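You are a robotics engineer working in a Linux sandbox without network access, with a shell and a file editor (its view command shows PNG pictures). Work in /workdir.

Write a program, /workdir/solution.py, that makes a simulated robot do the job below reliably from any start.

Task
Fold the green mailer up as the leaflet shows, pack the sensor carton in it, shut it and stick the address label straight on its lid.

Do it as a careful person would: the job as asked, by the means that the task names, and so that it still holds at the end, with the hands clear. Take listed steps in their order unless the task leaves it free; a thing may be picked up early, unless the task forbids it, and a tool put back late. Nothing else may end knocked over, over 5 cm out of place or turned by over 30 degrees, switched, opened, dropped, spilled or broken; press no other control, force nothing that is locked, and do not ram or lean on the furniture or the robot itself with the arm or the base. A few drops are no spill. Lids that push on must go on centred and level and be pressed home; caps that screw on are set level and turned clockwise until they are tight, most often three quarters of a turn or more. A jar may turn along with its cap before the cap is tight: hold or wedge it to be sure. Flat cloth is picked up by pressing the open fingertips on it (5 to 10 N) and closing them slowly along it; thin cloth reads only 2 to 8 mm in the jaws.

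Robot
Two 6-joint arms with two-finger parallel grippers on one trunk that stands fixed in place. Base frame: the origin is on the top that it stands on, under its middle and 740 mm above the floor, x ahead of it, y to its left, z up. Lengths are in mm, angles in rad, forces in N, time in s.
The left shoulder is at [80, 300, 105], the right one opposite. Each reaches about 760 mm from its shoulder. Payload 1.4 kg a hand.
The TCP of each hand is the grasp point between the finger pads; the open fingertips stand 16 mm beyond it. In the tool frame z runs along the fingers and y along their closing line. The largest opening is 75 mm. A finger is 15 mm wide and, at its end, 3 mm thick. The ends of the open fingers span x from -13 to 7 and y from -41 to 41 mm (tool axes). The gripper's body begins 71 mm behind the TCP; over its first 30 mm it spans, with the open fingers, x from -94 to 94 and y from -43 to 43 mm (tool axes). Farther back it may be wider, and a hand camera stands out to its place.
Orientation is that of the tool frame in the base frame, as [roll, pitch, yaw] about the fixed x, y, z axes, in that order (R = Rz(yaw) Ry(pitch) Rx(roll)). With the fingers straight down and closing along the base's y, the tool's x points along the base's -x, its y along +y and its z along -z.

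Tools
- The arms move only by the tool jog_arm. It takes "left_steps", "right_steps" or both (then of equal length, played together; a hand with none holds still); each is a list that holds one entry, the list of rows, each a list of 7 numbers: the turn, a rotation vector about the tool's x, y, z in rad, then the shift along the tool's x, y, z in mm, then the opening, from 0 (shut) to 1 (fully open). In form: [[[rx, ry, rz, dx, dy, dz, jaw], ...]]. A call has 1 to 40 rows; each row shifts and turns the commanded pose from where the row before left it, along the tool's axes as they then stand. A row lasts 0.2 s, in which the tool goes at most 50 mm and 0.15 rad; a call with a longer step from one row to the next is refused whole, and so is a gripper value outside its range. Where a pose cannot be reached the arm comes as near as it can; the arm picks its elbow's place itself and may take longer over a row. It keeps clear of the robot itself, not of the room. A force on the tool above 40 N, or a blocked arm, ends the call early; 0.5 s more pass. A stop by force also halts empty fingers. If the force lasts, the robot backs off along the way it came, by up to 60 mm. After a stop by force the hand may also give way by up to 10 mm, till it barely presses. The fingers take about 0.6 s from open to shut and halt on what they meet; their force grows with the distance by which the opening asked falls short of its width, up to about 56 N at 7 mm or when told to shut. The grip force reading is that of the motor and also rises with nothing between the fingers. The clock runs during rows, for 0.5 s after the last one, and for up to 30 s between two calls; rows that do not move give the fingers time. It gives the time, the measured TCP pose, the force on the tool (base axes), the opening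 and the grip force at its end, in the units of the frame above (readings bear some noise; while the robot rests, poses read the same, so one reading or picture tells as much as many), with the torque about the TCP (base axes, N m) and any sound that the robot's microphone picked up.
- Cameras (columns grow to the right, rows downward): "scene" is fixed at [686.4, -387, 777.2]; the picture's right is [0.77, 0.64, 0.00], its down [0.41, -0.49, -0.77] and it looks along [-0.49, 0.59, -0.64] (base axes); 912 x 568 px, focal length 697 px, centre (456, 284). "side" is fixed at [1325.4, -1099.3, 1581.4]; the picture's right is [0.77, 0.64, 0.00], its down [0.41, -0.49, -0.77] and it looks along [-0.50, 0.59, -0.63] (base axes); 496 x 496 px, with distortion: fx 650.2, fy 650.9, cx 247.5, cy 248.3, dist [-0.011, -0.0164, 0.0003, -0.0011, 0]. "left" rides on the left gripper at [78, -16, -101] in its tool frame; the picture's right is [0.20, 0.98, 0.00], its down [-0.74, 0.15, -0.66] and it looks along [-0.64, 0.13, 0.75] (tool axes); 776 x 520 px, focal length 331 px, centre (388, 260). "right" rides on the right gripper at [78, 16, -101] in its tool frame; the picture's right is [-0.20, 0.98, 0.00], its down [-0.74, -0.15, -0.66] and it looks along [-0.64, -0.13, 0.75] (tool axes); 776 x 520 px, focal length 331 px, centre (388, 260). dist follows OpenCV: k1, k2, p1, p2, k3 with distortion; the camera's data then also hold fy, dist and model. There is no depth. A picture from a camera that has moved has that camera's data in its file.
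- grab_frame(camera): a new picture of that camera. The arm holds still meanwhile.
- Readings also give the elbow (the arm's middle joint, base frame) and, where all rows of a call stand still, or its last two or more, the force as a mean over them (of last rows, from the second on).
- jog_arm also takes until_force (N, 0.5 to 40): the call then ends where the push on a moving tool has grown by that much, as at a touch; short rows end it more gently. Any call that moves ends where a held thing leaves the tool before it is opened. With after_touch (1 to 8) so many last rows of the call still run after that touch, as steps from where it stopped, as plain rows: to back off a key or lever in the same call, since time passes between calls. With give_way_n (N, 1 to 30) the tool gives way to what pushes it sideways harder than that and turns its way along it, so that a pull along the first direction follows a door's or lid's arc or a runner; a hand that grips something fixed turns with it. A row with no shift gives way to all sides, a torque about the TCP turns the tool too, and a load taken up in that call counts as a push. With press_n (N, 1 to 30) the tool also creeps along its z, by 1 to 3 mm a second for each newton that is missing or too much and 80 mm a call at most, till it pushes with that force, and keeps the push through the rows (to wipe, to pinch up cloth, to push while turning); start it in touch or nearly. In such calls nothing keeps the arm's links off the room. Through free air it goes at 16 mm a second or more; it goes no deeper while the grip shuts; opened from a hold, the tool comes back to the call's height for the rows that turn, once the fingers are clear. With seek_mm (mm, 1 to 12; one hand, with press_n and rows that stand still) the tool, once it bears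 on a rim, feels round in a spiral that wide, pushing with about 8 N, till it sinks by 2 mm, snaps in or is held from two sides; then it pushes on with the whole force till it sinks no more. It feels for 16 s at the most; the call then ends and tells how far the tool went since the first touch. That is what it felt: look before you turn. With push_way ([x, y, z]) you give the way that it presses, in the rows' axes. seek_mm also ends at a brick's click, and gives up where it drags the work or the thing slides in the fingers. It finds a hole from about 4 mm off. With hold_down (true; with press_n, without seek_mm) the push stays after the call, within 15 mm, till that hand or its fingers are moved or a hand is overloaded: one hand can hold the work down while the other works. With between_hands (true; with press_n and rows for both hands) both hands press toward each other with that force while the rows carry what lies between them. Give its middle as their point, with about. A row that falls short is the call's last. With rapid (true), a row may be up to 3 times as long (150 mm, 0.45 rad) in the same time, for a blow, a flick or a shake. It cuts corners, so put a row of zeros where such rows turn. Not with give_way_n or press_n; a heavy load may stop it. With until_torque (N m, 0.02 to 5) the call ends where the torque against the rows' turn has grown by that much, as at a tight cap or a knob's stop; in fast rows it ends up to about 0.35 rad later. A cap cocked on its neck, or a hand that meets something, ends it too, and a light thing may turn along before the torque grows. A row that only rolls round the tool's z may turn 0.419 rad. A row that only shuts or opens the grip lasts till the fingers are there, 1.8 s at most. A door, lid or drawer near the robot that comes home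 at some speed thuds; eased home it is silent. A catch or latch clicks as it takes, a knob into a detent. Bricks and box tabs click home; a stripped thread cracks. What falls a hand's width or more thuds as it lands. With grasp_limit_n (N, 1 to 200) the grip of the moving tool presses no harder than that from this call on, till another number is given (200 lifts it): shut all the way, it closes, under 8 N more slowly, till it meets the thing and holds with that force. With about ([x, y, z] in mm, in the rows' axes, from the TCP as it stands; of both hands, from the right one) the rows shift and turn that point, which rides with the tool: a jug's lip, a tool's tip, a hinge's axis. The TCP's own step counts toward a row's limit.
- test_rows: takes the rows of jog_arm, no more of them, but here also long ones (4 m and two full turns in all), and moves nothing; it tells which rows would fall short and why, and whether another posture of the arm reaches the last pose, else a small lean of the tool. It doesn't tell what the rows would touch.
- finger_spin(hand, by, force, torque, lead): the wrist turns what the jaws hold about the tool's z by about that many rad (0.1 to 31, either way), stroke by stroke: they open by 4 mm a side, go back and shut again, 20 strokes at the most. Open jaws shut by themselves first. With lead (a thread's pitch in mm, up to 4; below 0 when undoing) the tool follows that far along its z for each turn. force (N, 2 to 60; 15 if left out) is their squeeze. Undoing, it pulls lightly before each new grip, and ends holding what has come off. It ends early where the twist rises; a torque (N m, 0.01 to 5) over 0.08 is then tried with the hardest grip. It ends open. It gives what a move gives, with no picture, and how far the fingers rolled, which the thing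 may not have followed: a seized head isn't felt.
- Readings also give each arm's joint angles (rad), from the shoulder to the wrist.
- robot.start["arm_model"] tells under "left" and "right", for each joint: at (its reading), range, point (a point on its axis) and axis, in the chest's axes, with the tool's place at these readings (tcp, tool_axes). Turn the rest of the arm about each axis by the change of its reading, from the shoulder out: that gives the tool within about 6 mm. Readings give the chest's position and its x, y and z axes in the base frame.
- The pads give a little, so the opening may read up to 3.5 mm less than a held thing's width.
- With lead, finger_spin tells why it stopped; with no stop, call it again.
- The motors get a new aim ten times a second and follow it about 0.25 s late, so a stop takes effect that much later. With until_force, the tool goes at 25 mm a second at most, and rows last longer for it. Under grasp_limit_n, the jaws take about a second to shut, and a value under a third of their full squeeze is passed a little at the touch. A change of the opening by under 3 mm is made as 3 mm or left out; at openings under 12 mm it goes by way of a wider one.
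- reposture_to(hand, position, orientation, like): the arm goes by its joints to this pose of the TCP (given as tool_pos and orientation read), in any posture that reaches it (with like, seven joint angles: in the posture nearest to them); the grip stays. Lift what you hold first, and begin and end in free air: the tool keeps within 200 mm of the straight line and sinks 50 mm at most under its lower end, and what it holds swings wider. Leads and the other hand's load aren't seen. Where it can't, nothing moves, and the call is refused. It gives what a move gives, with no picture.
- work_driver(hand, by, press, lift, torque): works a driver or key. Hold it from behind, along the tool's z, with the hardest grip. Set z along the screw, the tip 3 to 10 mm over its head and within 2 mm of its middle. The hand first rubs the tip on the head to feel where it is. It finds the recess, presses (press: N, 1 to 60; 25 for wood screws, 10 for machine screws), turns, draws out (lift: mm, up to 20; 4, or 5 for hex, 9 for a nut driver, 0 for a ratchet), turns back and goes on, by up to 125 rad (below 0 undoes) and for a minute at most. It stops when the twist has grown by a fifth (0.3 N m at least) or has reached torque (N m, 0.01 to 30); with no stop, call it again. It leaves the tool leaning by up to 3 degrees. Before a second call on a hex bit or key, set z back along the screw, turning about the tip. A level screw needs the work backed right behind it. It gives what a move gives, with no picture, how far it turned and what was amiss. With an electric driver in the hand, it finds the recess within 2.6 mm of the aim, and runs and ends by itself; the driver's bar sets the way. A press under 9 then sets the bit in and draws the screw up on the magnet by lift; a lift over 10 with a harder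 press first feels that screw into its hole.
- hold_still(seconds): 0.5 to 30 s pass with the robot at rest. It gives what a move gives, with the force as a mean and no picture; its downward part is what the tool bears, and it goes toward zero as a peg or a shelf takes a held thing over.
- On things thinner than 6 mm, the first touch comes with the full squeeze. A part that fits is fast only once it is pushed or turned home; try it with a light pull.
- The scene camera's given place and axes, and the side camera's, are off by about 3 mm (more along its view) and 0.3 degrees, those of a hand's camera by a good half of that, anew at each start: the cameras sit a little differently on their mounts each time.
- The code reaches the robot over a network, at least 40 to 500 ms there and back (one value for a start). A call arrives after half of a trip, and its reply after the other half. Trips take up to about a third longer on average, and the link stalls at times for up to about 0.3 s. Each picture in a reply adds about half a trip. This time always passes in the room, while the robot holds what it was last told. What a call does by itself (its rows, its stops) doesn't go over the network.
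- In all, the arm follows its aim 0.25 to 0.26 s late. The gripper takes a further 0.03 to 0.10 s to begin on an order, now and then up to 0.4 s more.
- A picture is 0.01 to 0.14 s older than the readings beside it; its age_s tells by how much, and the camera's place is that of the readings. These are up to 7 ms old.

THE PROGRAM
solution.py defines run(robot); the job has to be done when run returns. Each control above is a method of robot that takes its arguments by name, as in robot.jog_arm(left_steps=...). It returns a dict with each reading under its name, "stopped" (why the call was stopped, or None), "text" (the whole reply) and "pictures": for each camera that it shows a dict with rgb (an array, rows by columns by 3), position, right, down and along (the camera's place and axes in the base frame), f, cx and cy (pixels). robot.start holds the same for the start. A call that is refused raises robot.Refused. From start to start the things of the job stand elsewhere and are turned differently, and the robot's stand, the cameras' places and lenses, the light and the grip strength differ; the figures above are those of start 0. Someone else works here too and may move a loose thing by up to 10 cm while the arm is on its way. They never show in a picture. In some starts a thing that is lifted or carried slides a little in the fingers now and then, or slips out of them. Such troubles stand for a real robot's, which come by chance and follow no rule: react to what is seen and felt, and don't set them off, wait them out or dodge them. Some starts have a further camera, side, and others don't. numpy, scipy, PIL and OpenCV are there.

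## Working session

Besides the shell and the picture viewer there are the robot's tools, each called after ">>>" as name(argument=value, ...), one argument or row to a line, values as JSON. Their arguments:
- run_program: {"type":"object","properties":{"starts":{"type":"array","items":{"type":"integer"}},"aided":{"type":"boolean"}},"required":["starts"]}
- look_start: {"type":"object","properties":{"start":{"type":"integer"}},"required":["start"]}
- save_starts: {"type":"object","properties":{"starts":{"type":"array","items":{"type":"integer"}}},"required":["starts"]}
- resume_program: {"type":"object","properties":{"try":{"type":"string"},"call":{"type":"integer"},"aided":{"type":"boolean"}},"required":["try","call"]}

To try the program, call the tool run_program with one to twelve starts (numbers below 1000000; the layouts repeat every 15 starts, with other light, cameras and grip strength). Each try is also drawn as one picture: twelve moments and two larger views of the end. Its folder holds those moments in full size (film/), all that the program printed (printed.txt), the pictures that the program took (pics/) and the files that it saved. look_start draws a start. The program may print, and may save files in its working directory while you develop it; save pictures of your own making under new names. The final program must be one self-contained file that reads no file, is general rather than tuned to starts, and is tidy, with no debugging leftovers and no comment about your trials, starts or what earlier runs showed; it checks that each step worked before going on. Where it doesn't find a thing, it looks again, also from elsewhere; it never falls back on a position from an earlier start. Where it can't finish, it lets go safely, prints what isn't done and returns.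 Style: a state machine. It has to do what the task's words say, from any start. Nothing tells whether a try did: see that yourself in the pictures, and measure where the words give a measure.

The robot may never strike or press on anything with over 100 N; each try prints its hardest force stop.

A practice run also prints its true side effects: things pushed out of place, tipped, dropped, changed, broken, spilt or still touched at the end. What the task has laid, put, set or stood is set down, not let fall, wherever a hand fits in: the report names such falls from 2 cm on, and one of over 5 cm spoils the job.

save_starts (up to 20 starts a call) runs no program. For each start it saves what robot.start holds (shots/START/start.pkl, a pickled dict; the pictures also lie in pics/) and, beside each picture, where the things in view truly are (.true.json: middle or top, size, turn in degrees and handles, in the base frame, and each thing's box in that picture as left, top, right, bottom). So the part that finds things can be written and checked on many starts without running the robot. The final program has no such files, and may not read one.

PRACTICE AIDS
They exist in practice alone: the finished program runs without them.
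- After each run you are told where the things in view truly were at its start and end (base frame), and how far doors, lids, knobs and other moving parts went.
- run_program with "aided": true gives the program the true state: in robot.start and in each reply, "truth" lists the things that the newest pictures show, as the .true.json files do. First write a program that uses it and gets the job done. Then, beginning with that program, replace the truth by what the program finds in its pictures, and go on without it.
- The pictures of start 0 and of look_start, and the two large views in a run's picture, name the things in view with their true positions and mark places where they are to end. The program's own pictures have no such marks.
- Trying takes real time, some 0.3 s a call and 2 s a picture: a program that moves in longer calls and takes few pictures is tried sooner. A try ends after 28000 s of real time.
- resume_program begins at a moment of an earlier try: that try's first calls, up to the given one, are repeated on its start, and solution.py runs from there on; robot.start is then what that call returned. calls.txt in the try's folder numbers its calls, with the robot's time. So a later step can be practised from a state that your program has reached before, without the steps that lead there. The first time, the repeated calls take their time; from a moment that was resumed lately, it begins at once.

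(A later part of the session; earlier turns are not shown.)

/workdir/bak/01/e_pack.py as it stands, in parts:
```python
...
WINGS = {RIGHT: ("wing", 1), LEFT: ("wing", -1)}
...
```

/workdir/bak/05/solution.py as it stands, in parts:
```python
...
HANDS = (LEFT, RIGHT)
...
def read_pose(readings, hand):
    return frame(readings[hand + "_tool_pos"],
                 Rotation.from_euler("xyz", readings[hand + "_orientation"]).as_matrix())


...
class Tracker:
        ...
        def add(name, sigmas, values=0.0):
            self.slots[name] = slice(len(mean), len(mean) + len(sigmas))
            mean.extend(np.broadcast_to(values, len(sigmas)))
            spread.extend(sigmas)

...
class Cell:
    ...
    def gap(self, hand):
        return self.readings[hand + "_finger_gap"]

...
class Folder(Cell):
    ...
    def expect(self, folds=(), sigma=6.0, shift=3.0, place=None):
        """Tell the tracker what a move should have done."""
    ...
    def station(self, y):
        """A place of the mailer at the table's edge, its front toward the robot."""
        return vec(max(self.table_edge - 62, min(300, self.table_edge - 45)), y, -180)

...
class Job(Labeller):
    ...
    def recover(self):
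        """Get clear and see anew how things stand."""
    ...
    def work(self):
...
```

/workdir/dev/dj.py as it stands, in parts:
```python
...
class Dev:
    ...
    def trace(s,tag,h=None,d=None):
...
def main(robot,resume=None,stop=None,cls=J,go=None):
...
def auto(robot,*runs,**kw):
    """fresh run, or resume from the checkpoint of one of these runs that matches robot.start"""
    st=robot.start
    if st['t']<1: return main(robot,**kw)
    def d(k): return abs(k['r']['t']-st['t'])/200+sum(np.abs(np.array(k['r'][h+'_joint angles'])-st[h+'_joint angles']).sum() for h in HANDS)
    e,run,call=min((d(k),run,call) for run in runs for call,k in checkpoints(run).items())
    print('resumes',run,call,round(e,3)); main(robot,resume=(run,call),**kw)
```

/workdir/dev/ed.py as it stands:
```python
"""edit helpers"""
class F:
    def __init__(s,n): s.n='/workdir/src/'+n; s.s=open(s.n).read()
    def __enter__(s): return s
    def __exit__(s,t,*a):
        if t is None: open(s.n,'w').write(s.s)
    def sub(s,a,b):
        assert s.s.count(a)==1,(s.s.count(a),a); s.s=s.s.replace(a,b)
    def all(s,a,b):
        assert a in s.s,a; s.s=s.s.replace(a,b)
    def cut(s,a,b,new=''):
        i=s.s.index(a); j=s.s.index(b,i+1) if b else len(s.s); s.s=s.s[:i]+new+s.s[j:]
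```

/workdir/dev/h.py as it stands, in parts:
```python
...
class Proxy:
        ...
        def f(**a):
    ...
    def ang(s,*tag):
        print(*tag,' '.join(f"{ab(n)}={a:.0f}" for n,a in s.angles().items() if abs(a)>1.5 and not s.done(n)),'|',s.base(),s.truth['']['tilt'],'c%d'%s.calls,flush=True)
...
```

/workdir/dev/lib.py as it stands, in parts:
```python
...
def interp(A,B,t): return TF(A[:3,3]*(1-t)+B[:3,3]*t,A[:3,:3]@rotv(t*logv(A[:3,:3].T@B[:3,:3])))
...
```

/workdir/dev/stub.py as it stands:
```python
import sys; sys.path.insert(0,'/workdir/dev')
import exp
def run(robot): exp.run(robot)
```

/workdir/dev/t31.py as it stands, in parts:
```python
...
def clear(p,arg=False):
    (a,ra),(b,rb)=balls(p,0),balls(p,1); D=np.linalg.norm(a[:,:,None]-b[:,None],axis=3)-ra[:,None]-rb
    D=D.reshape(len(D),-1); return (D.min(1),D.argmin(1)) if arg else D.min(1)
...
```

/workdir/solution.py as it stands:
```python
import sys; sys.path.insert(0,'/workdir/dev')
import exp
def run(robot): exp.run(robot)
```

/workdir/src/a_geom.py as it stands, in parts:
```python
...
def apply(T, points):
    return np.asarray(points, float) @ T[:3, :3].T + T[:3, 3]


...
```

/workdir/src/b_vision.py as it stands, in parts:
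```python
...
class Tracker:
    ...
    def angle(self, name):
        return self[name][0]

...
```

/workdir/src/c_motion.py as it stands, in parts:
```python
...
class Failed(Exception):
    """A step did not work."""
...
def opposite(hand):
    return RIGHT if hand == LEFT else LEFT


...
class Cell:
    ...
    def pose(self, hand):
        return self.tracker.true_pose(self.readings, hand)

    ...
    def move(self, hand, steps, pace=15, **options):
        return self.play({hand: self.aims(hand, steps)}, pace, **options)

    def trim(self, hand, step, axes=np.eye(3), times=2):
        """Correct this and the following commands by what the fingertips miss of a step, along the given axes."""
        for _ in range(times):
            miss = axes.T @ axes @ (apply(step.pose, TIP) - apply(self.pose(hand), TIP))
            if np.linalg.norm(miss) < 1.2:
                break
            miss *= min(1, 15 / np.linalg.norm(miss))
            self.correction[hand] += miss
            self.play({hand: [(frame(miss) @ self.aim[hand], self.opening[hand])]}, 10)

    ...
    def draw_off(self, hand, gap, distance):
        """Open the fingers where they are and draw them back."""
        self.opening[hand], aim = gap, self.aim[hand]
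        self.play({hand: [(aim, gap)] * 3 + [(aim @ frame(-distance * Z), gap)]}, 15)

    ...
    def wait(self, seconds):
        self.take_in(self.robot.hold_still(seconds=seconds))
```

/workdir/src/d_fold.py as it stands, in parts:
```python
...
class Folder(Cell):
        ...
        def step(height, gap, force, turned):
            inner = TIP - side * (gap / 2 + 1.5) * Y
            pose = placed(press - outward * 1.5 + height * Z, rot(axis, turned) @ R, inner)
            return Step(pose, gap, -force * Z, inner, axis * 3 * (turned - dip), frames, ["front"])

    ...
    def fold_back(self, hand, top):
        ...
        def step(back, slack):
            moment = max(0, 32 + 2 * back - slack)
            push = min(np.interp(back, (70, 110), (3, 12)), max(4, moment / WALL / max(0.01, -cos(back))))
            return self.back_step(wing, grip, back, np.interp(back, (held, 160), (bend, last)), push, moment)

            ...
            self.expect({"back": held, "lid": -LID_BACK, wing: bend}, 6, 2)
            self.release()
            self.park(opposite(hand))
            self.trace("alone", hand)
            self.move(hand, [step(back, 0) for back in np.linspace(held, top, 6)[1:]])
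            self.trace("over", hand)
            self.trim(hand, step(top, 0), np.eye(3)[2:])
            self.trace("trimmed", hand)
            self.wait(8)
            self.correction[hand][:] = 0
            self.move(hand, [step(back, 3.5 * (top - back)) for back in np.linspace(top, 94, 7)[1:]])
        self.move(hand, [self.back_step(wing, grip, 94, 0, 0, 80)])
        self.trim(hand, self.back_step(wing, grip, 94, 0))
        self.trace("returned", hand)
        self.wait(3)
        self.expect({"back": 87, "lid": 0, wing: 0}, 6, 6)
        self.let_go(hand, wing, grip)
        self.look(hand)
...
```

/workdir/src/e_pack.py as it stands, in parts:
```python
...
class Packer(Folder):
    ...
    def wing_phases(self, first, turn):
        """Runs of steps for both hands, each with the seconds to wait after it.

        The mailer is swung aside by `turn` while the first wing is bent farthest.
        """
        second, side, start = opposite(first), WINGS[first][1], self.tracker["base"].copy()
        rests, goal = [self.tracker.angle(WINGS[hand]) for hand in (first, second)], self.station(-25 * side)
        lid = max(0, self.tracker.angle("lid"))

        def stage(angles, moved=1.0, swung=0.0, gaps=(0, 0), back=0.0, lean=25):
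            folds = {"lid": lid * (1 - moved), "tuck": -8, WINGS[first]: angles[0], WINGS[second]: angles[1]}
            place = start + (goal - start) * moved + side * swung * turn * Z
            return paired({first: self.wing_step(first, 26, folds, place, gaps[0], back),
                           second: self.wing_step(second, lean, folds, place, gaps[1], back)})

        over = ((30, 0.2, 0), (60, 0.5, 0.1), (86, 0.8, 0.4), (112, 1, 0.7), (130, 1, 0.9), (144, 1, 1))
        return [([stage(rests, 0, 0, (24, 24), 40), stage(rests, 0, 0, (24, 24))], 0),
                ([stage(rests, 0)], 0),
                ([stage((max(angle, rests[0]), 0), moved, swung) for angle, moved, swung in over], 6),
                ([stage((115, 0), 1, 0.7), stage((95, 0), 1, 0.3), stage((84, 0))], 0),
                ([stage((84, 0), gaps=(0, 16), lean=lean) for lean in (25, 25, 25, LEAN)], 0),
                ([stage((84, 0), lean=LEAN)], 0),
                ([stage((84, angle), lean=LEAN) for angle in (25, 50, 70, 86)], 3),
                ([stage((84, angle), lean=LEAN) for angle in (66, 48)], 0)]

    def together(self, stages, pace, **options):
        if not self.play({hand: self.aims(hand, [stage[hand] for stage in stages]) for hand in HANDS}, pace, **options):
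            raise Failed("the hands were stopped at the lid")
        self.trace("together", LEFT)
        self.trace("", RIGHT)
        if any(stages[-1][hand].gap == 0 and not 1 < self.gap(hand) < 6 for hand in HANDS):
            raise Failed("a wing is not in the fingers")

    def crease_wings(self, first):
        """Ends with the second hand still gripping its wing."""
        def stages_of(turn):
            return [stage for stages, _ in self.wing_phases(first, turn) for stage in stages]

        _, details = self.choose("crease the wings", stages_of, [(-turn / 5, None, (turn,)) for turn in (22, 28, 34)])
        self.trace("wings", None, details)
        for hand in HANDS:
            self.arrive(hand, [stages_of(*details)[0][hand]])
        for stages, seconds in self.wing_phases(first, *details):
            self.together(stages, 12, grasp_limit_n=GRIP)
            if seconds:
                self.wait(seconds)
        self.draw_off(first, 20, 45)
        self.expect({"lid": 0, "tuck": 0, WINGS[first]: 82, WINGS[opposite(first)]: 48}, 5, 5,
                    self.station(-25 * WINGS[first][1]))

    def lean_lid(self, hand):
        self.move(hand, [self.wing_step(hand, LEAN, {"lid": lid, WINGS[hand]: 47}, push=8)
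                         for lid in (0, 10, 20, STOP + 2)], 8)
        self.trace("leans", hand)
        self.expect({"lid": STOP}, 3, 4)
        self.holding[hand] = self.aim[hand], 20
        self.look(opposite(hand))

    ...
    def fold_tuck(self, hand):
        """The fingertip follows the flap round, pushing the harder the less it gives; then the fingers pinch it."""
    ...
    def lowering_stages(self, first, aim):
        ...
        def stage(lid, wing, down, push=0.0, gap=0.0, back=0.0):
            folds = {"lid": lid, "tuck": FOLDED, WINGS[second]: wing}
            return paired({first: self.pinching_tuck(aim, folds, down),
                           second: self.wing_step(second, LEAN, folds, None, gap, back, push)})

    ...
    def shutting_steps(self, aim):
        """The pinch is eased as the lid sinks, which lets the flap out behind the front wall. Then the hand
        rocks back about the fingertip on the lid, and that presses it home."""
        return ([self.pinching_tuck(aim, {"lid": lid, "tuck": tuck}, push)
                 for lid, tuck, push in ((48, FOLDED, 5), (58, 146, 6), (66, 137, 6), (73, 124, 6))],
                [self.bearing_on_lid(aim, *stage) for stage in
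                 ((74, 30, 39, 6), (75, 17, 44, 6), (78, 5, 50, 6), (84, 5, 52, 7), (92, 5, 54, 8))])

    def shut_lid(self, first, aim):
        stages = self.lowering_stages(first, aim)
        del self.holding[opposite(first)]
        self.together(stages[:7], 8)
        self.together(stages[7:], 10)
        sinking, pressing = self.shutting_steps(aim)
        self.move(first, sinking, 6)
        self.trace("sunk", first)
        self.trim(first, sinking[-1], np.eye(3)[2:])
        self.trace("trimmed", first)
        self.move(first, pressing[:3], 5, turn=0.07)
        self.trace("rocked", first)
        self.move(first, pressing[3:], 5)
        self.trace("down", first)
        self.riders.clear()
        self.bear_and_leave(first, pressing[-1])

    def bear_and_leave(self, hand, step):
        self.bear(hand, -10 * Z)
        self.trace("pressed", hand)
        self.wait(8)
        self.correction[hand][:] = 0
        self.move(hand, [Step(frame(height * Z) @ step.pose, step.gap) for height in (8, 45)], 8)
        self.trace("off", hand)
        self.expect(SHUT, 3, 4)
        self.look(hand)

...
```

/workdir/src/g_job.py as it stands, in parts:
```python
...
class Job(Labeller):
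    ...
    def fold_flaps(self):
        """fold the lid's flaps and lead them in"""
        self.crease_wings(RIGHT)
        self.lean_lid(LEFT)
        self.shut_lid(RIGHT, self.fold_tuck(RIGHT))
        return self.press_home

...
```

```bash
cd /workdir/dev; mkdir -p ../bak/06; cp -r ../src ../bak/06/; cat > /tmp/e1.py <<'EOF'
from ed import F
with F('d_fold.py') as f:
    f.sub("push = min(np.interp(back, (70, 110), (3, 12)), max(4, moment / WALL / max(0.01, -cos(back))))",
          "push = min(np.interp(back, (70, 112, 125), (3, 8, 12)), max(4, moment / WALL / max(0.01, -cos(back))))")
    f.sub("""            self.wait(8)
            self.correction[hand][:] = 0""","""            self.wait(16)
            self.correction[hand][:] = 0""")
with F('e_pack.py') as f:
    f.sub("moved, swung) for angle, moved, swung in over], 6),","moved, swung) for angle, moved, swung in over], 14),")
    f.all("stage((84, ","stage((87, ")
    f.sub('WINGS[first]: 82,','WINGS[first]: 85,')
    f.sub("""        stages = self.lowering_stages(first, aim)
        del self.holding[opposite(first)]
        self.together(stages[:7], 8)
        self.together(stages[7:], 10)
        sinking, pressing = self.shutting_steps(aim)
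        self.move(first, sinking, 6)
        self.trace("sunk", first)
        self.trim(first, sinking[-1], np.eye(3)[2:])
        self.trace("trimmed", first)
""","""        second, stages = opposite(first), self.lowering_stages(first, aim)
        del self.holding[second]
        self.together(stages[:7], 8)
        if self.height_over(second, stages[6][second]) > 8:
            self.trim(second, stages[6][second], np.eye(3)[2:], 3)
            self.trace("urged", second)
            self.correction[second] /= 3
        self.together(stages[7:], 10)
        sinking, pressing = self.shutting_steps(aim)
        if not self.move(first, sinking, 6):
            self.move(first, sinking[1:], 6)
        self.trace("sunk", first)
        self.trim(first, sinking[-1], np.eye(3)[2:])
        self.trace("trimmed", first)
        if self.height_over(first, sinking[-1]) > 20:
            raise Failed("the lid's flaps caught on the walls")
""")
with F('c_motion.py') as f:
    f.sub("""    def trim(self, hand, step""","""    def height_over(self, hand, step):
        return apply(self.pose(hand), TIP)[2] - apply(step.pose, TIP)[2]

    def trim(self, hand, step""")
with F('g_job.py') as f:
    f.sub("""        self.crease_wings(RIGHT)
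        self.lean_lid(LEFT)
        self.shut_lid(RIGHT, self.fold_tuck(RIGHT))
""","""        if self.tracker.angle("lid") < 60:
            self.crease_wings(RIGHT)
            self.lean_lid(LEFT)
            self.shut_lid(RIGHT, self.fold_tuck(RIGHT))
""")
EOF
PYTHONPATH=. python3 /tmp/e1.py; export OMP_NUM_THREADS=1; cat dds.sh; ./dds.sh 0 2 11 13 | cut -c1-200; cat h.py | head -80
```

```text
#!/bin/bash
# compact dry runs
for n in "$@"; do echo $n; done | xargs -P2 -I{} sh -c 'python3 dd.py {} > /tmp/dd_{}.txt 2>&1'
for n in "$@"; do python3 - $n <<'P'
import sys,re
o=[]
for l in open(f'/tmp/dd_{sys.argv[1]}.txt'):
    m=re.match(r'\s+room (\S+) (\w+) \w+ (\w+)',l)
    if m: o.append(f'{m[2][:4]}{m[3][:1].upper()}{m[1]}')
    elif l.startswith(('Trying','Not','Done','robot','Trace','  DRY')) or 'Error' in l: o.append('<'+l.strip()[-60:]+'>')
print(sys.argv[1],*o[:48])
P
done
0 slidB20 liftF10 dragM0 foldF3 holdB4 raisB16 takeM6 foldB11 takeM11 foldE6 foldE4 takeM9 foldE6 foldE3 tipM17 takeM11 rollA5 tipM15 takeM5 rollA6 packC1 creaW1 foldT6 takeL13 pinL10 <Done.> <robot s
2 slidB13 liftF9 dragM16 foldF2 holdB4 raisB14 takeM5 foldB15 takeM7 foldE5 foldE3 takeM9 foldE5 foldE3 tipM14 takeM7 rollA5 tipM16 takeM1 rollA6 packC1 creaW1 foldT6 takeL14 pinL10 <Done.> <robot s 6
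11 slidB8 liftF10 liftF12 dragM7 foldF2 holdB4 raisB14 takeM5 foldB16 takeM7 foldE5 foldE3 takeM8 foldE2 foldE3 tipM13 takeM7 rollA5 tipM16 takeM1 rollA6 packC1 creaW1 foldT6 takeL14 pinL10 <Done.> <r
13 slidB16 liftF7 dragM14 foldF3 holdB4 raisB16 takeM6 foldB11 takeM11 foldE6 foldE4 takeM9 foldE6 foldE3 tipM17 takeM11 rollA5 tipM15 takeM5 rollA6 packC0 creaW1 foldT6 takeL12 pinL10 <Done.> <robot 
"""development harness: logging proxy, checkpoints, truth"""
import sys,os,pickle,glob,json,time
sys.path.insert(0,'/workdir/src')
from c_motion import *
np.set_printoptions(precision=1,suppress=True,linewidth=200)
TN={'front wall':'front','back wall':'back','lid':'lid','tuck flap':'tuck'}
for s_,w in ((1,'right'),(-1,'left')):
    TN.update({w+' front ear':('front ear',s_),w+' back ear':('back ear',s_),w+' outer wall':('outer',s_),w+' wall top':('top',s_),w+' inner wall':('inner',s_),w+' lid wing':('wing',s_)})
def ab(n): return n[:2].upper() if isinstance(n,str) else ''.join(w[0] for w in n[0].split())+'+-'[n[1]<0]
class Proxy:
    def __init__(s,robot,model=None,calls=0):
        s.robot=robot; s.start=dict(robot.start); s.calls=calls; s.log=[]; s.truth={}; s.Refused=getattr(robot,'Refused',Exception); s.r=s.start; s.dry=getattr(robot,'dry',False) is True; s.tag=''
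        if model: s.start['arm_model']=model
        s.note(s.start)
    def note(s,r):
        for t in r.get('truth') or []: s.truth[t['name'].replace('green mailer','').strip()]=t
    def __getattr__(s,n):
        def f(**a):
            t0=time.time(); rows=len((a.get('left_steps') or a.get('right_steps') or [[]])[0])
            try: r=getattr(s.robot,n)(**a)
            finally:
                if not s.dry: open('times.txt','a').write(f"{s.calls+1} {n} rows {rows} t {s.r['t']:.1f} real {time.time()-t0:.1f}\n")
            s.calls+=1; s.note(r)
            if n=='grab_frame': s.log.append(dict(tag=s.tag,cam=a['camera'],pic=r['pictures'][a['camera']],r={k:v for k,v in s.r.items() if k not in('pictures','text')},truth=list(s.truth.values()),call=s.calls))
            elif n!='test_rows':
                s.r=r; x=[l for l in r['text'].split('\n') if l and not l.startswith(('t:','left_','right_','chest','left joints','right joints','stops so far'))]
                if x or r['stopped']: print('  TEXT',s.calls,r['stopped'],[l[:160] for l in x if l!=r['stopped']])
            return r
        return f
    def save(s):
        if not s.dry: pickle.dump(s.log,open('log.pkl','wb'))
    def angles(s): return {TN[n]:t['now'] for n,t in s.truth.items() if n in TN}
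    def base(s): t=s.truth['']; return vec(t['centre'][0],t['centre'][1],(t['yaw']-90+180)%360-180)
    def done(s,n):
        A=s.angles(); ok=lambda k:A.get(('outer',k),0)>88 and A.get(('top',k),0)+A.get(('inner',k),0)>176
        return (ok(1) and ok(-1)) if n in('front','back') else not isinstance(n,str) and n[0]!='wing' and ok(n[1])
    def ang(s,*tag):
        print(*tag,' '.join(f"{ab(n)}={a:.0f}" for n,a in s.angles().items() if abs(a)>1.5 and not s.done(n)),'|',s.base(),s.truth['']['tilt'],'c%d'%s.calls,flush=True)
def adopt(c):
    """put the truth into the tracker"""
    p=c.robot; t=c.tracker
    if p.dry and getattr(c,'adopted',0): return
    c.adopted=1; b=p.base(); d=b-t['base']; d[2]=(d[2]+180)%360-180
    if abs(d[2])>90: b[2]+=180; d[2]=(d[2]+360)%360-180
    if np.abs(d).max()>1.5: t.reset('base',b,[1,1,.6])
    for n,a in p.angles().items(): t.reset(n,a,1 if abs(a)>1 else .2)
def see(c,*cams,tag=''):
    c.robot.tag=tag
    for cam in cams:
        v=c.view(cam)
        if not c.robot.dry: m=sum(c.tracker.update(v,3).values()); c.robot.log[-1]['tracker']=(c.tracker.x.copy(),c.tracker.P.copy()); print('  see',cam[0],m,end='')
    print()
def checkpoint(c,name):
    p=c.robot
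    if p.dry: return
    d={k:v for k,v in c.__dict__.items() if k not in('robot','readings','arms','tracker')}
    pickle.dump(dict(d=d,x=c.tracker.x,P=c.tracker.P,calls=p.calls,model=p.start['arm_model'],truth=p.truth,r={k:v for k,v in c.readings.items() if k!='pictures'}),open(f'ck_{name}.pkl','wb')); print('CHECKPOINT',name,p.calls)
def begin(robot,ck=None,start=None,calls=0,cls=None):
    cls=cls or Cell
    if ck:
        k=pickle.load(open(glob.glob('/workdir/runs/%s*/ck_%s.pkl'%ck)[0],'rb'))
        if getattr(robot,'dry',0) is True: robot.load(k['r'],k['model'],k['d']['aim'])
        p=Proxy(robot,k['model'],k['calls']); p.truth={**k['truth'],**({} if p.dry else p.truth)}; p.start={**k['r'],**p.start}; p.r=p.start
        c=cls(p); c.__dict__.update(k['d']); c.tracker.x,c.tracker.P=k['x'],k['P']; return c,p
    p=Proxy(robot,pickle.load(open(f'/workdir/shots/{start%15}/start.pkl','rb'))['arm_model'] if start is not None else None,calls); return cls(p),p
def show(c,h,tag='',pt=TIP):
    T=inv(c.tracker.base())@c.pose(h); print(' ',tag,h[0],apply(T,pt),'z',T[:3,2].round(2).tolist(),'F',vec(*c.readings[h+'_contact_force']),'gap',c.gap(h),'grip',c.readings[h+'_gripper_force'])
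```

```bash
cd /workdir/runs; for f in 06[3-8]_start*/trace.txt; do grep -B1 -A0 '^  sunk' $f | grep TEXT | sed "s|^|${f%%/*}|" | cut -c1-150; done; for f in 06[5-8]_start*/trace.txt; do grep -A8 '^  sunk' $f | grep TEXT | sed "s|^|after ${f%%/*}|" | cut -c1-150; done
cat > /workdir/dev/exp.py <<'EOF'
from dj import *
def run(robot):
    st=robot.start
    if st['t']<1: return auto(robot)
    def go(c):
        p=c.robot; p.calls=406; c.resume=None
        for h in HANDS: c.aim[h]=read_pose(st,h); c.opening[h]=c.gap(h); c.adrift.add(h)
        c.expect({"lid":30,"tuck":140,("wing",1):85,("wing",-1):85},5,5,c.station(-25))
        p.ang('now')
        c.recover(); p.ang('recovered')
        c.resume='fold_flaps'; c.stop='take_label'; c.work()
    main(robot,resume=('068_start210',377),go=go)
EOF
cp /workdir/dev/stub.py /workdir/solution.py
```

```text
(no output)
```

>>> resume_program(
  try="067_start210",
  call=406,
  aided=true,
)

```text
start 210: the program ran to its end; ended at 1095 s after 78 calls; force stops 0; side effects: post box lid is still touched; post box flap is still touched; picture: runs/071_start210/film.png
truly, at the start (base frame, mm): green mailer middle [261.0, 243.0, 2.0], turned 127.0 degrees; sensor carton middle [125.0, -120.0, 16.0], turned 89.0 degrees; green mailer inside top [258.0, 241.0, 3.0], turned 127.0 degrees; address label middle [138.0, 550.0, 75.0], turned 89.0 degrees; green mailer front wall middle [330.0, 294.0, 2.0], turned to 0.0 degrees (shut 90.0, open 0.0); green mailer left front ear middle [395.0, 206.0, 2.0], turned to -0.0 degrees (shut 90.0, open 0.0); green mailer right front ear middle [263.0, 382.0, 2.0], turned to -0.0 degrees (shut 90.0, open 0.0); green mailer left outer wall middle [332.0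, 149.0, 2.0], turned to -0.0 degrees (shut 90.0, open 0.0); green mailer left wall top middle [351.0, 123.0, 2.0], turned to 0.0 degrees (shut 90.0, open 0.0); green mailer left inner wall middle [370.0, 98.0, 2.0], turned to 0.0 degrees (shut 90.0, open 0.0); green mailer right outer wall middle [191.0, 338.0, 2.0], turned to -0.0 degrees (shut 90.0, open 0.0); green mailer back wall middle [193.0, 192.0, 2.0], turned to -0.0 degrees (shut 90.0, open 0.0); green mailer left back ear middle [260.0, 105.0, 2.0], turned to 0.0 degrees (shut 90.0, open 0.0); green mailer right wall top middle [172.0, 363.0, 2.0], turned to 0.0 degrees (shut 90.0, open 0.0); green mailer right inner wall middle [153.0, 389.0, 2.0], turned to 0.0 degrees (shut 90.0, open 0.0); green mailer right back ear middle [128.0, 281.0, 2.0], turned to 0.0 degrees (shut 90.0, open 0.0)
truly, at the end (base frame, mm): green mailer middle [218.0, -618.0, 27.0], turned 116.0 degrees; sensor carton middle [228.0, -587.0, 24.0], turned -64.0 degrees; green mailer inside top [215.0, -618.0, 30.0], turned 116.0 degrees; address label middle [138.0, 550.0, 75.0], turned 89.0 degrees; green mailer tuck flap middle [183.0, -561.0, 175.0], turned to 172.0 degrees (shut 90.0, open 0.0); green mailer lid middle [182.0, -574.0, 149.0], turned to -24.1 degrees (shut 90.0, open 0.0); green mailer right lid wing middle [170.0, -500.0, 115.0], turned to 82.8 degrees (shut 90.0, open 0.0); green mailer back wall middle [178.0, -613.0, 76.0], turned to 89.6 degrees (shut 90.0, open 0.0); green mailer left lid wing middle [233.0, -643.0, 185.0], turned to 48.5 degrees (shut 90.0, open 0.0); green mailer right wall top middle [202.0, -517.0, 37.0], turned to 93.0 degrees (shut 90.0, open 0.0); green mailer right back ear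 middle [165.0, -539.0, 28.0], turned to 89.5 degrees (shut 90.0, open 0.0); label feeder middle [102.0, 551.0, 38.0], turned 89.0 degrees; green mailer right inner wall middle [195.0, -535.0, 16.0], turned to 86.8 degrees (shut 90.0, open 0.0); green mailer right outer wall middle [192.0, -529.0, 13.0], turned to 89.5 degrees (shut 90.0, open 0.0); green mailer left wall top middle [269.0, -657.0, 107.0], turned to 94.1 degrees (shut 90.0, open 0.0); green mailer right front ear middle [220.0, -527.0, -1.0], turned to 89.5 degrees (shut 90.0, open 0.0)
truly, parts that move: green mailer front wall turns from 90 (shut) to 0 (open) degrees: 0 at the start, 0 to 89.8 on the way, 89.8 at the end; green mailer left front ear turns from 90 (shut) to 0 (open) degrees: -0 at the start, -0 to 89.5 on the way, 89.5 at the end; green mailer right front ear turns from 90 (shut) to 0 (open) degrees: -0 at the start, -0 to 89.5 on the way, 89.5 at the end; green mailer left outer wall turns from 90 (shut) to 0 (open) degrees: -0 at the start, -0 to 89.5 on the way, 89.5 at the end; green mailer left wall top turns from 90 (shut) to 0 (open) degrees: 0 at the start, 0 to 95.1 on the way, 94.1 at the end; green mailer left inner wall turns from 90 (shut) to 0 (open) degrees: 0 at the start, 0 to 85.1 on the way, 85.1 at the end; green mailer right outer wall turns from 90 (shut) to 0 (open) degrees: -0 at the start, -0 to 89.6 on the way, 89.5 at the end; green mailer back wall turns from 90 (shut) to 0 (open) degrees: -0 at the start, -0 to 91.3 on the way, 89.6 at the end
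Trying again to press the lid home: lost sight of the mailer.
 Trying again to press the lid home: lost sight of the mailer.
 Trying again to press the lid home: lost sight of the mailer.
 Not done: could not press the lid home, nor do what comes after that.
```

```bash
cd /workdir/runs/071_start210; sed -e 's/  */ /g' trace.txt | cut -c1-200 | head -70
```

```text
now w+=83 LI=29 w-=82 TU=156 | [343. -25. 174.] 2 c406
 look 0 l 0/256 2s err [136. 474. 155.] LI+22 w-+36 TU-32 BAD
 look 2 r 103/213 3s err [ 52. -43. 74.] LI+20 w-+36 TU-32 BAD
recovered w+=83 LI=10 w-=49 TU=172 | [288. 18. 106.] 23 c420
== fold_flaps call 420 t 879 cpu 12 carton [-14.6 0. 47. ] yaw -89 tilt 23 z [15.0, 80.0]
 (22,) -16:r.j2 -12:r.j2 -12:r.j2 -7:r.j2 3:r.j2 . . . 1:l.robot . . . . . . . . . . . . . .
 (28,) -16:r.j2 -12:r.j2 -12:r.j2 -7:r.j2 2:r.j2 . . . 2:r.rail/TU . . . . . . . . . . . . . .
 (34,) -16:r.j2 -12:r.j2 -12:r.j2 -7:r.j2 2:r.j2 . . . 2:r.rail/TU . . . . . . . . . . . . . .
Trying again to fold the lid's flaps and lead them in: found no room to crease the wings.
 look 4 l 0/306 3s err [134. 479. 155.] LI+21 w-+36 TU-32 BAD
 look 6 r 169/251 2s err [ 8.8 -11. -3.2] LI+60 w-+35 TU-30 BAD
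== fold_flaps call 428 t 911 cpu 23 carton [-24.2 -4.5 42. ] yaw -89 tilt 23 z [10.0, 73.0]
== press_home call 428 t 911 cpu 23
 look 8 l 0/86 1s err [ 84.8 511. 77.8] LI+61 w-+35 TU-30 BAD
Trying again to press the lid home: lost sight of the mailer.
 look 10 l 0/357 2s err [ 84.8 512. 77.8] LI+61 w-+35 TU-30 BAD
 look 12 r 115/292 3s err [-77.2 -51. 17.8] LI+44 w-+35 TU-30 BAD
== press_home call 442 t 946 cpu 31
 look 14 l 0/127 3s err [ 65.8 557. 76.8] LI+69 w-+35 TU-30 BAD
Trying again to press the lid home: lost sight of the mailer.
 look 16 l 0/489 3s err [ 67.8 558. 76.8] LI+69 w-+35 TU-30 BAD
 look 18 r 188/242 3s err [-1. -1.8 -0.2] LI+4 TU-30 BAD
== press_home call 456 t 986 cpu 43
 look 20 l 0/0 1s err [172. 641.2 46.8] LI-11 TU-30 BAD
Trying again to press the lid home: lost sight of the mailer.
 look 22 l 0/369 2s err [173. 640.2 46.8] LI-11 TU-30 BAD
 look 24 r 113/263 3s err [-51. 40.2 42.8] LI-20 TU-30 BAD
== press_home call 469 t 1034 cpu 58
 look 26 l 0/0 1s err [178. 637.2 46.8] LI-12 TU-30 BAD
Trying again to press the lid home: lost sight of the mailer.
 look 28 l 0/405 2s err [178. 637.2 46.8] LI-12 TU-30 BAD
 look 30 r 150/287 3s err [-49. 38.2 41.8] LI-19 TU-30 BAD
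== press_home call 483 t 1086 cpu 71
Not done: could not press the lid home, nor do what comes after that.
```

View /workdir/runs/071_start210/film.png

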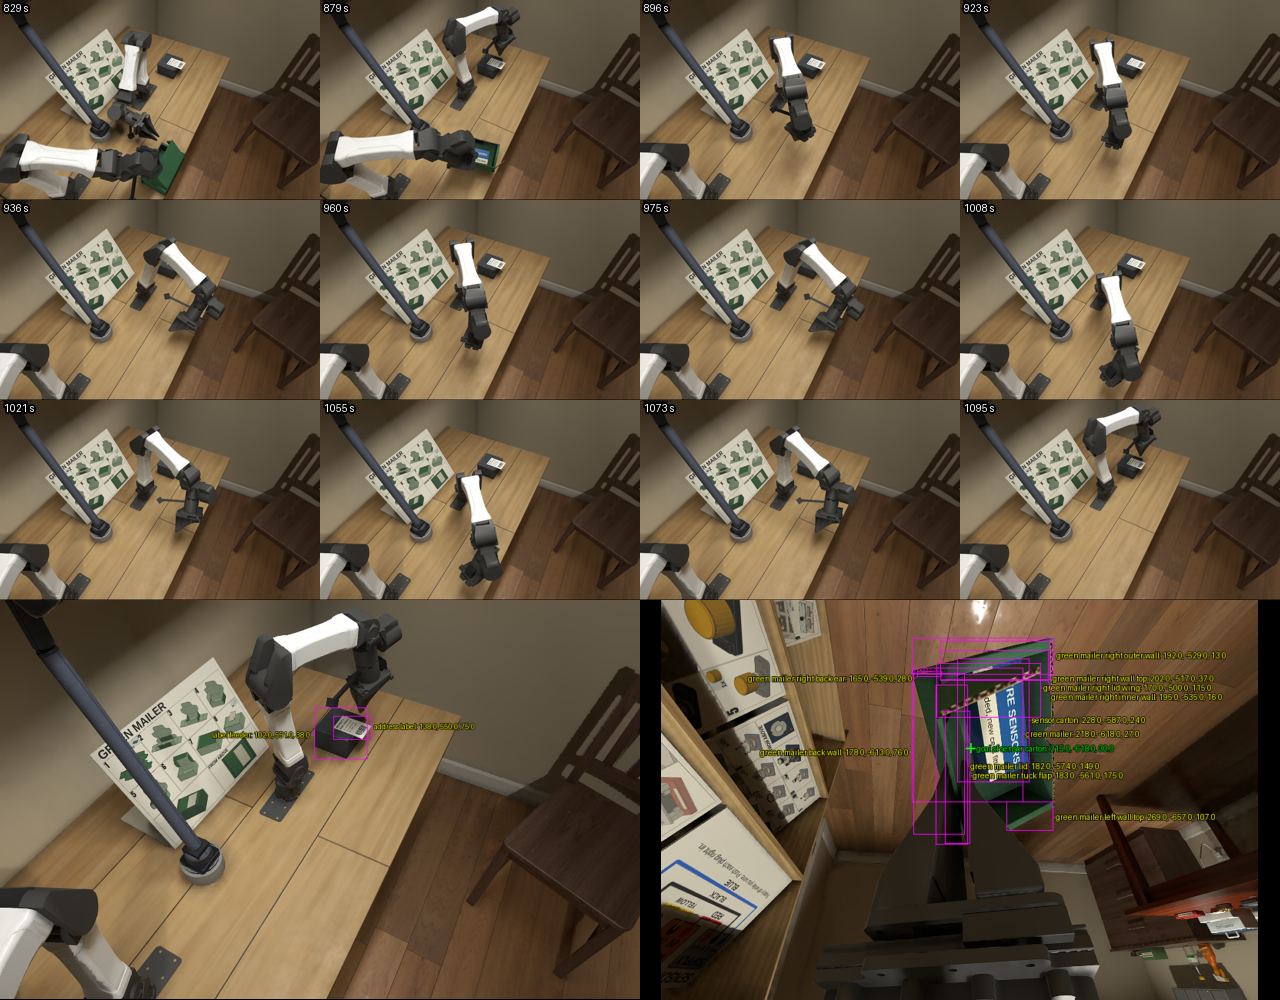

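```bash
cd /workdir/dev; cat > /tmp/e1.py <<'EOF'
from ed import F
with F('e_pack.py') as f:
    f.cut("    def shut_lid(self, first, aim):","    def bear_and_leave(",'''    def lead_flaps_in(self, first, aim):
        second, stages = opposite(first), self.lowering_stages(first, aim)
        del self.holding[second]
        self.together(stages[:7], 8)
        if self.height_over(second, stages[6][second]) > 8:
            self.trim(second, stages[6][second], np.eye(3)[2:], 3)
            self.trace("urged", second)
            self.correction[second] /= 3
        self.together(stages[7:], 10)
        sinking, _ = self.shutting_steps(aim)
        if not self.move(first, sinking, 6):
            self.move(first, sinking[1:], 6)
        self.trace("sunk", first)
        self.trim(first, sinking[-1], np.eye(3)[2:])
        self.trace("trimmed", first)
        if self.height_over(first, sinking[-1]) > 20:
            raise Failed("the lid's flaps caught on the walls")

    def let_lid_go(self, first):
        if self.gap(opposite(first)) < 8:
            self.draw_off(opposite(first), 20, 45)
        self.draw_off(first, 72, 70)
        self.expect({"lid": 10, "tuck": 90, **{wing: 80 for wing in WINGS.values()}}, 10, 8)

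    def shut_lid(self, first, aim):
        try:
            self.lead_flaps_in(first, aim)
        except Failed:
            self.let_lid_go(first)
            raise
        _, pressing = self.shutting_steps(aim)
        self.move(first, pressing[:3], 5, turn=0.07)
        self.trace("rocked", first)
        self.move(first, pressing[3:], 5)
        self.trace("down", first)
        self.riders.clear()
        self.bear_and_leave(first, pressing[-1])

''')
EOF
PYTHONPATH=. python3 /tmp/e1.py; sed -i "s/c.recover(); p.ang('recovered')/c.let_lid_go(RIGHT); p.ang('let go'); c.recover(); p.ang('recovered')/" exp.py
```

```text
(no output)
```

>>> resume_program(
  try="067_start210",
  call=406,
  aided=true,
)

```text
start 210: the program ran to its end; ended at 973 s after 48 calls; force stops 0; side effects: none; picture: runs/072_start210/film.png
truly, at the start (base frame, mm): green mailer middle [261.0, 243.0, 2.0], turned 127.0 degrees; sensor carton middle [125.0, -120.0, 16.0], turned 89.0 degrees; green mailer inside top [258.0, 241.0, 3.0], turned 127.0 degrees; address label middle [138.0, 550.0, 75.0], turned 89.0 degrees; green mailer front wall middle [330.0, 294.0, 2.0], turned to 0.0 degrees (shut 90.0, open 0.0); green mailer left front ear middle [395.0, 206.0, 2.0], turned to -0.0 degrees (shut 90.0, open 0.0); green mailer right front ear middle [263.0, 382.0, 2.0], turned to -0.0 degrees (shut 90.0, open 0.0); green mailer left outer wall middle [332.0, 149.0, 2.0], turned to -0.0 degrees (shut 90.0, open 0.0); green mailer left wall top middle [351.0, 123.0, 2.0], turned to 0.0 degrees (shut 90.0, open 0.0); green mailer left inner wall middle [370.0, 98.0, 2.0], turned to 0.0 degrees (shut 90.0, open 0.0); green mailer right outer wall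 middle [191.0, 338.0, 2.0], turned to -0.0 degrees (shut 90.0, open 0.0); green mailer back wall middle [193.0, 192.0, 2.0], turned to -0.0 degrees (shut 90.0, open 0.0); green mailer left back ear middle [260.0, 105.0, 2.0], turned to 0.0 degrees (shut 90.0, open 0.0); green mailer right wall top middle [172.0, 363.0, 2.0], turned to 0.0 degrees (shut 90.0, open 0.0); green mailer right inner wall middle [153.0, 389.0, 2.0], turned to 0.0 degrees (shut 90.0, open 0.0); green mailer right back ear middle [128.0, 281.0, 2.0], turned to 0.0 degrees (shut 90.0, open 0.0)
truly, at the end (base frame, mm): green mailer middle [337.0, -28.0, 2.0], turned -101.0 degrees; sensor carton middle [344.0, -33.0, 19.0], turned 81.0 degrees; address label middle [138.0, 550.0, 75.0], turned 89.0 degrees; label feeder middle [102.0, 551.0, 38.0], turned 89.0 degrees
truly, parts that move: green mailer front wall turns from 90 (shut) to 0 (open) degrees: 0 at the start, 0 to 89.5 on the way, 89.5 at the end; green mailer left front ear turns from 90 (shut) to 0 (open) degrees: -0 at the start, -0 to 89.5 on the way, 89.5 at the end; green mailer right front ear turns from 90 (shut) to 0 (open) degrees: -0 at the start, -0 to 89.5 on the way, 89.5 at the end; green mailer left outer wall turns from 90 (shut) to 0 (open) degrees: -0 at the start, -0 to 89.5 on the way, 89.5 at the end; green mailer left wall top turns from 90 (shut) to 0 (open) degrees: 0 at the start, 0 to 95.1 on the way, 95 at the end; green mailer left inner wall turns from 90 (shut) to 0 (open) degrees: 0 at the start, 0 to 84.5 on the way, 84.5 at the end; green mailer right outer wall turns from 90 (shut) to 0 (open) degrees: -0 at the start, -0 to 89.6 on the way, 89.6 at the end; green mailer back wall turns from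 90 (shut) to 0 (open) degrees: -0 at the start, -0 to 91.3 on the way, 91.3 at the end
Trying again to fold the lid's flaps and lead them in: found no room to crease the wings.
 Trying again to fold the lid's flaps and lead them in: found no room to crease the wings.
 Trying again to fold the lid's flaps and lead them in: found no room to crease the wings.
 Not done: could not fold the lid's flaps and lead them in, nor do what comes after that.
```

```bash
cd /workdir/runs/072_start210; sed -e 's/  */ /g' trace.txt | cut -c1-200 | head -30; cat /workdir/dev/prim.py | head -60; grep -n "PANELS\b" /workdir/src/a_geom.py | head; sed -n '/^class Panel/,/^def panel_frames/p' /workdir/src/a_geom.py
```

```text
now w+=83 LI=29 w-=82 TU=156 | [343. -25. 174.] 2 c406
let go w+=83 LI=16 w-=50 TU=91 | [337. -28. 169.] 0 c407
 TEXT 409 stopped in row 7 (right hand): the arm was blocked (upper arm on something outside); the commanded pose is now the measured one ['the right upper arm leant on something, up to 49 N', 'hardes
 TEXT 411 None ['the right upper arm leant on something, up to 16 N', 'hardest press of base, trunk or arm so far: 47 N']
 TEXT 412 None ['the right upper arm leant on something, up to 6 N', 'hardest press of base, trunk or arm so far: 47 N']
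 TEXT 413 None ['the right upper arm leant on something, up to 25 N', 'hardest press of base, trunk or arm so far: 47 N']
 TEXT 414 None ['hardest press of base, trunk or arm so far: 47 N']
 TEXT 415 None ['hardest press of base, trunk or arm so far: 47 N']
 look 0 l 456/495 1s err [-1. -1.4 0.6] BA-3 LI+4 w-+30 BAD
 TEXT 418 None ['hardest press of base, trunk or arm so far: 47 N']
 TEXT 419 None ['hardest press of base, trunk or arm so far: 47 N']
 look 2 r 440/497 1s err [-1.1 -1.5 0.5] BA-3 LI+4 w-+29 BAD
recovered w+=83 LI=16 w-=50 TU=91 | [337. -28. 169.] 0 c421
== fold_flaps call 421 t 875 cpu 7 carton [-7.8 3.6 19. ] yaw -88 tilt 0 z [3.0, 35.0]
 (22,) -6:l.j2 -1:l.j2 -1:l.j2 4:r.j2 9:r.j2 . . . 1:l.robot . . . . . . . . . . . . . .
 (28,) -6:l.j2 -1:l.j2 -1:l.j2 4:r.j2 9:r.j2 . . . 2:r.rail/TU . . . . . . . . . . . . . .
 (34,) -6:l.j2 -1:l.j2 -1:l.j2 4:r.j2 8:r.j2 . . . 2:r.rail/TU . . . . . . . . . . . . . .
Trying again to fold the lid's flaps and lead them in: found no room to crease the wings.
 TEXT 422 None ['hardest press of base, trunk or arm so far: 47 N']
 TEXT 423 None ['hardest press of base, trunk or arm so far: 47 N']
 look 4 l 448/461 1s err [-1.3 -1.1 0.5] BA-3 LI+4
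 TEXT 426 None ['hardest press of base, trunk or arm so far: 47 N']
 TEXT 427 None ['hardest press of base, trunk or arm so far: 47 N']
 look 6 r 451/497 1s err [-1.2 -1.3 0.4] BA-3 LI+4
== fold_flaps call 429 t 898 cpu 12 carton [-7.8 3.6 19. ] yaw -88 tilt 0 z [3.0, 35.0]
 (22,) -7:l.j2 -2:l.j2 -2:l.j2 4:r.j2 9:r.j2 . . . 1:l.robot . . . . . . . . . . . . . .
 (28,) -7:l.j2 -2:l.j2 -2:l.j2 4:r.j2 9:r.j2 . . . 1:r.rail/TU . . . . . . . . . . . . . .
 (34,) -7:l.j2 -2:l.j2 -2:l.j2 4:r.j2 8:r.j2 . . . 2:r.rail/TU . . . . . . . . . . . . . .
Trying again to fold the lid's flaps and lead them in: found no room to crease the wings.
 TEXT 430 None ['hardest press of base, trunk or arm so far: 47 N']
"""offline feasibility: a cell with a made-up state"""
from dj import *
from d_fold import *
import dry,io,contextlib
def cell(edge,place,folds,start=8,cls=J):
    c,p=begin(dry.fake(f's{start}'),cls=cls); c.truth_things(); c.table_edge=edge; t=c.tracker
    for h in HANDS: t.reset((h,'flex'),0,1e-6)
    t.reset('base',place,1)
    for n,a in folds.items(): t.reset(n,a,1)
    for h in HANDS:
        c.aim[h]=PARKING[h]; r=p.robot.r; p.robot.T[h]=PARKING[h]; r[h+'_joint angles']=np.insert(c.parking[h],2,0); r[h+'_tool_pos']=PARKING[h][:3,3]; r[h+'_orientation']=Rotation.from_matrix(PARKING[h][:3,:3]).as_euler('xyz')
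    c.readings=p.robot.r
    return c
class Stop(Exception): pass
def fmt(d): return str(d).replace('np.float64','').replace(' ','')
def setq(c,h,step):
    r=c.robot.robot.r; c.aim[h]=step.pose; c.robot.robot.T[h]=step.pose; r[h+'_joint angles']=np.insert(c.planned_joints(h,step),2,0); r[h+'_tool_pos']=step.pose[:3,3]; r[h+'_orientation']=Rotation.from_matrix(step.pose[:3,:3]).as_euler('xyz'); r[h+'_finger_gap']=3; c.readings=r
class Probe(J):
    out=''; detail=False
    def approach(s,what,steps_of,options):
        r=s.ranked(steps_of,options,1)
        hold=what.startswith(('take','hold','brace'))
        if s.detail and not(hold and r): explain(s,steps_of,options)
        s.out+=' '.join(f'{s.rate(h,steps_of(*d),-99):.0f} {h[0]} {fmt(d)[:s.width]}' for _,h,d in r) or '--'
        if hold and r:
            _,h,d=r[0]; st=list(steps_of(*d))[-1]; setq(s,h,st); s.holding[h]=lambda:0; s.out+=' || '
            if what.startswith('take'): B=st.frames['base']; s.tracker['base'][:]=(*B[:2,3],np.degrees(np.arctan2(B[1,0],B[0,0]))); s.tracker.reset('front',89,1); raise Held()
            if what.startswith('brace'): raise Held()
            return h,d
        raise Stop()
    def move(s,*a,**k): pass
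    def trace(s,*a): pass
    def take(s,*a):
        try: J.take(s,*a)
        except Held: pass
    def brace(s,*a):
        try: super().brace(*a)
        except Held: pass
class Held(Exception): pass
def probe(edge,place,folds,f,start=8,detail=False,width=50):
    c=cell(edge,place,folds,start,Probe); t0=time.time(); c.detail=detail; c.width=width
    try: f(c)
    except Stop: pass
    except Failed as e: c.out+=str(e)
    return f'{c.out} [{time.time()-t0:.1f}s]'
PN=['tipA','tipB','rootA','rootB','rail','motor','stalk','cam']
def why(c,hand,step):
    q=c.planned_joints(hand,step)
    if q is None: return -99,'far'
    arm=c.arms[hand]; mm=np.minimum(q-arm.limits[:,0],arm.limits[:,1]-q); res=[(np.degrees(mm.min())-3,'j%d'%mm.argmin())]
    tool,pts,ax=c.tracker.true_chain(hand,q); fr=step.frames or c.tracker.frames(); o=opposite(hand); oth=step.beside and (c.planned_joints(o,step.beside),step.beside.gap)
    if oth and oth[0] is None: return -99,'o.far'
    ob=Obstacles(c,hand,step.frames,oth,step.touch)
    for pn,part in list(zip(PN,arm.hand_parts(step.gap)))[2:]:
        res.append((ob.over_table(apply(tool,part.cloud))+2,pn+'/table'))
        for n,P in PANELS.items():
            if n not in step.touch: res.append((part.distance(apply(inv(tool)@fr[n],P.cloud))+.5,pn+'/'+ab(n)))
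        for n,cl in c.things.items():
            if n not in step.touch: res.append((part.distance(apply(inv(tool),cl))+.5,pn+'/'+n))
    for i,l in enumerate(arm.links(pts,ax)[1:]): res.append((min(capsule_distance(ob.cloud,*l),ob.over_table(l[1])-l[2])+2,'link%d'%(i+1)))
316:PANELS = make_panels()
317:CREASES = list(PANELS)[1:]
321:    return name is not None and (name == crease or hangs_on(PANELS[name].parent, crease))
324:CARRIES = {crease: np.array([hangs_on(name, crease) for name in PANELS]) for crease in CREASES}
331:        panel = PANELS[name]
343:        inward, limits = PANELS[name].fence
class Panel:
    """One stiff panel of the blank; it folds upward about its crease."""

    def __init__(self, parent, crease, outward, corners, cut):
        self.parent = parent
        self.crease = vec(*crease, CARD / 2)
        self.outward = vec(*outward, 0)
        self.axis = np.cross(self.outward, Z)
        self.corners = np.array(corners, float)
        self.length = ((self.corners - crease) @ outward).max()
        self.stiffness = 0.031 * np.ptp(self.corners @ self.axis[:2])  # N mm / degree
        hull = cv2.convexHull(self.corners.astype(np.float32))[:, 0].astype(float)
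        edges = np.roll(hull, -1, 0) - hull
        inward = np.c_[-edges[:, 1], edges[:, 0]] / np.linalg.norm(edges, axis=1)[:, None]
        self.fence = inward, (inward * hull).sum(1)
        low, high = hull.min(0), hull.max(0)
        grid = cuboid(np.arange(low[0], high[0], 12), np.arange(low[1], high[1], 12), [0])[:, :2]
        rim = [a + e * t for a, e in zip(hull, edges) for t in np.arange(0, 1, 7 / np.linalg.norm(e))]
        cloud = np.vstack([grid[self.depth_inside(grid) > 4], rim])
        self.cloud = np.c_[cloud, np.full(len(cloud), CARD / 2)]
        self.faces = [np.c_[hull, np.full(len(hull), z)] for z in (0, CARD)]
        self.slab = np.vstack(self.faces)
        cuts, outline = self.along([np.array(line, float) for line in cut]), self.along([np.vstack([hull, hull[0]])])
        if len(cuts):
            outline = outline[cKDTree(cuts[:, :3]).query(outline[:, :3])[0] > 4]
        self.spots, self.normals = np.hsplit(np.vstack([cuts, outline]), 2)
        self.cut = np.arange(len(self.spots)) < len(cuts)

    def along(self, lines):
        """Spots on these lines of the panel's rim, each followed by its outward normal."""
        rows = [np.zeros((0, 6))]
        for a, b in (pair for line in lines for pair in zip(line, line[1:])):
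            count, normal = int(np.linalg.norm(b - a) / 4), unit((b - a)[::-1] * (1, -1))
            normal *= np.sign(normal @ (a - self.corners.mean(0)))
            rows += [np.r_[a + (b - a) * (i + 0.5) / count, 0, normal, 0] for i in range(count)]
        return np.vstack(rows)

    def depth_inside(self, xy):
        return (xy @ self.fence[0].T - self.fence[1]).min(-1)


def make_panels():
    def both(half):
        return half + [(u, -v) for u, v in half[::-1]]

    def each(*lines):
        return [[(u, s * v) for u, v in line] for line in lines for s in SIDES]

    tuck = [(-225, 73.3), (-258, 72.6), (-267.4, 69.2), (-273.2, 63), (-276.5, 55)]
    panels = {
        "base": Panel(None, (0, 0), (1, 0), both([(-56.5, 88), (56.5, 88)]),
                      each([(19, 80.0), (41, 80.0)], [(-19, 80.0), (-41, 80.0)])),
        "front": Panel("base", (56.5, 0), (1, 0), both([(56.5, 85), (114.5, 85)]),
                       each([(114.5, 12), (114.5, 84)])),
        "back": Panel("base", (-56.5, 0), (-1, 0), both([(-56.5, 85), (-115, 85)]), []),
        "lid": Panel("back", (-115, 0), (-1, 0), both([(-115, 77), (-225, 77)]), []),
        "tuck": Panel("lid", (-225, 0), (-1, 0), both(tuck), [both(tuck)]),
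    }
    for s in SIDES:
        def side(points):
            return [(u, s * v) for u, v in points]

        for wall, f in (("front", 1), ("back", -1)):
            ear = side([(f * u, v) for u, v in
                        [(112.5, 85), (111, 113), (97, 138), (63.5, 138), (60.5, 135), (60, 85)]])
            panels[wall + " ear", s] = Panel(wall, (0, s * 85), (0, s), ear, [ear])
        outer = side([(58.2, 88), (58.2, 146.4), (-58.2, 146.4), (-58.2, 88)])
        panels["outer", s] = Panel("base", (0, s * 88), (0, s), outer, [outer[:2], outer[2:]])
        panels["top", s] = Panel(("outer", s), (0, s * 146.4), (0, s),
                                 side([(54, 146.4), (54, 153), (-54, 153), (-54, 146.4)]), [])
        inner = side([(54, 153), (51.1, 209.6), (-51.1, 209.6), (-54, 153)])
        panels["inner", s] = Panel(("top", s), (0, s * 153), (0, s), inner,
                                   [side([(54, 153), (51.1, 209.6), (41, 209.6)]), side([(19, 209.6), (-19, 209.6)]),
                                    side([(-41, 209.6), (-51.1, 209.6), (-54, 153)])])
        wing = side([(-218.3, 77), (-201.3, 126.7), (-164, 126.7), (-155, 121.5), (-142.6, 113), (-128.8, 101),
                     (-118.6, 85.3), (-117, 77)])
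        panels["wing", s] = Panel("lid", (0, s * 77), (0, s), wing, [wing[:-1]])
    return panels


PANELS = make_panels()
CREASES = list(PANELS)[1:]


def hangs_on(name, crease):
    return name is not None and (name == crease or hangs_on(PANELS[name].parent, crease))


CARRIES = {crease: np.array([hangs_on(name, crease) for name in PANELS]) for crease in CREASES}


def panel_frames(base, angles):
```

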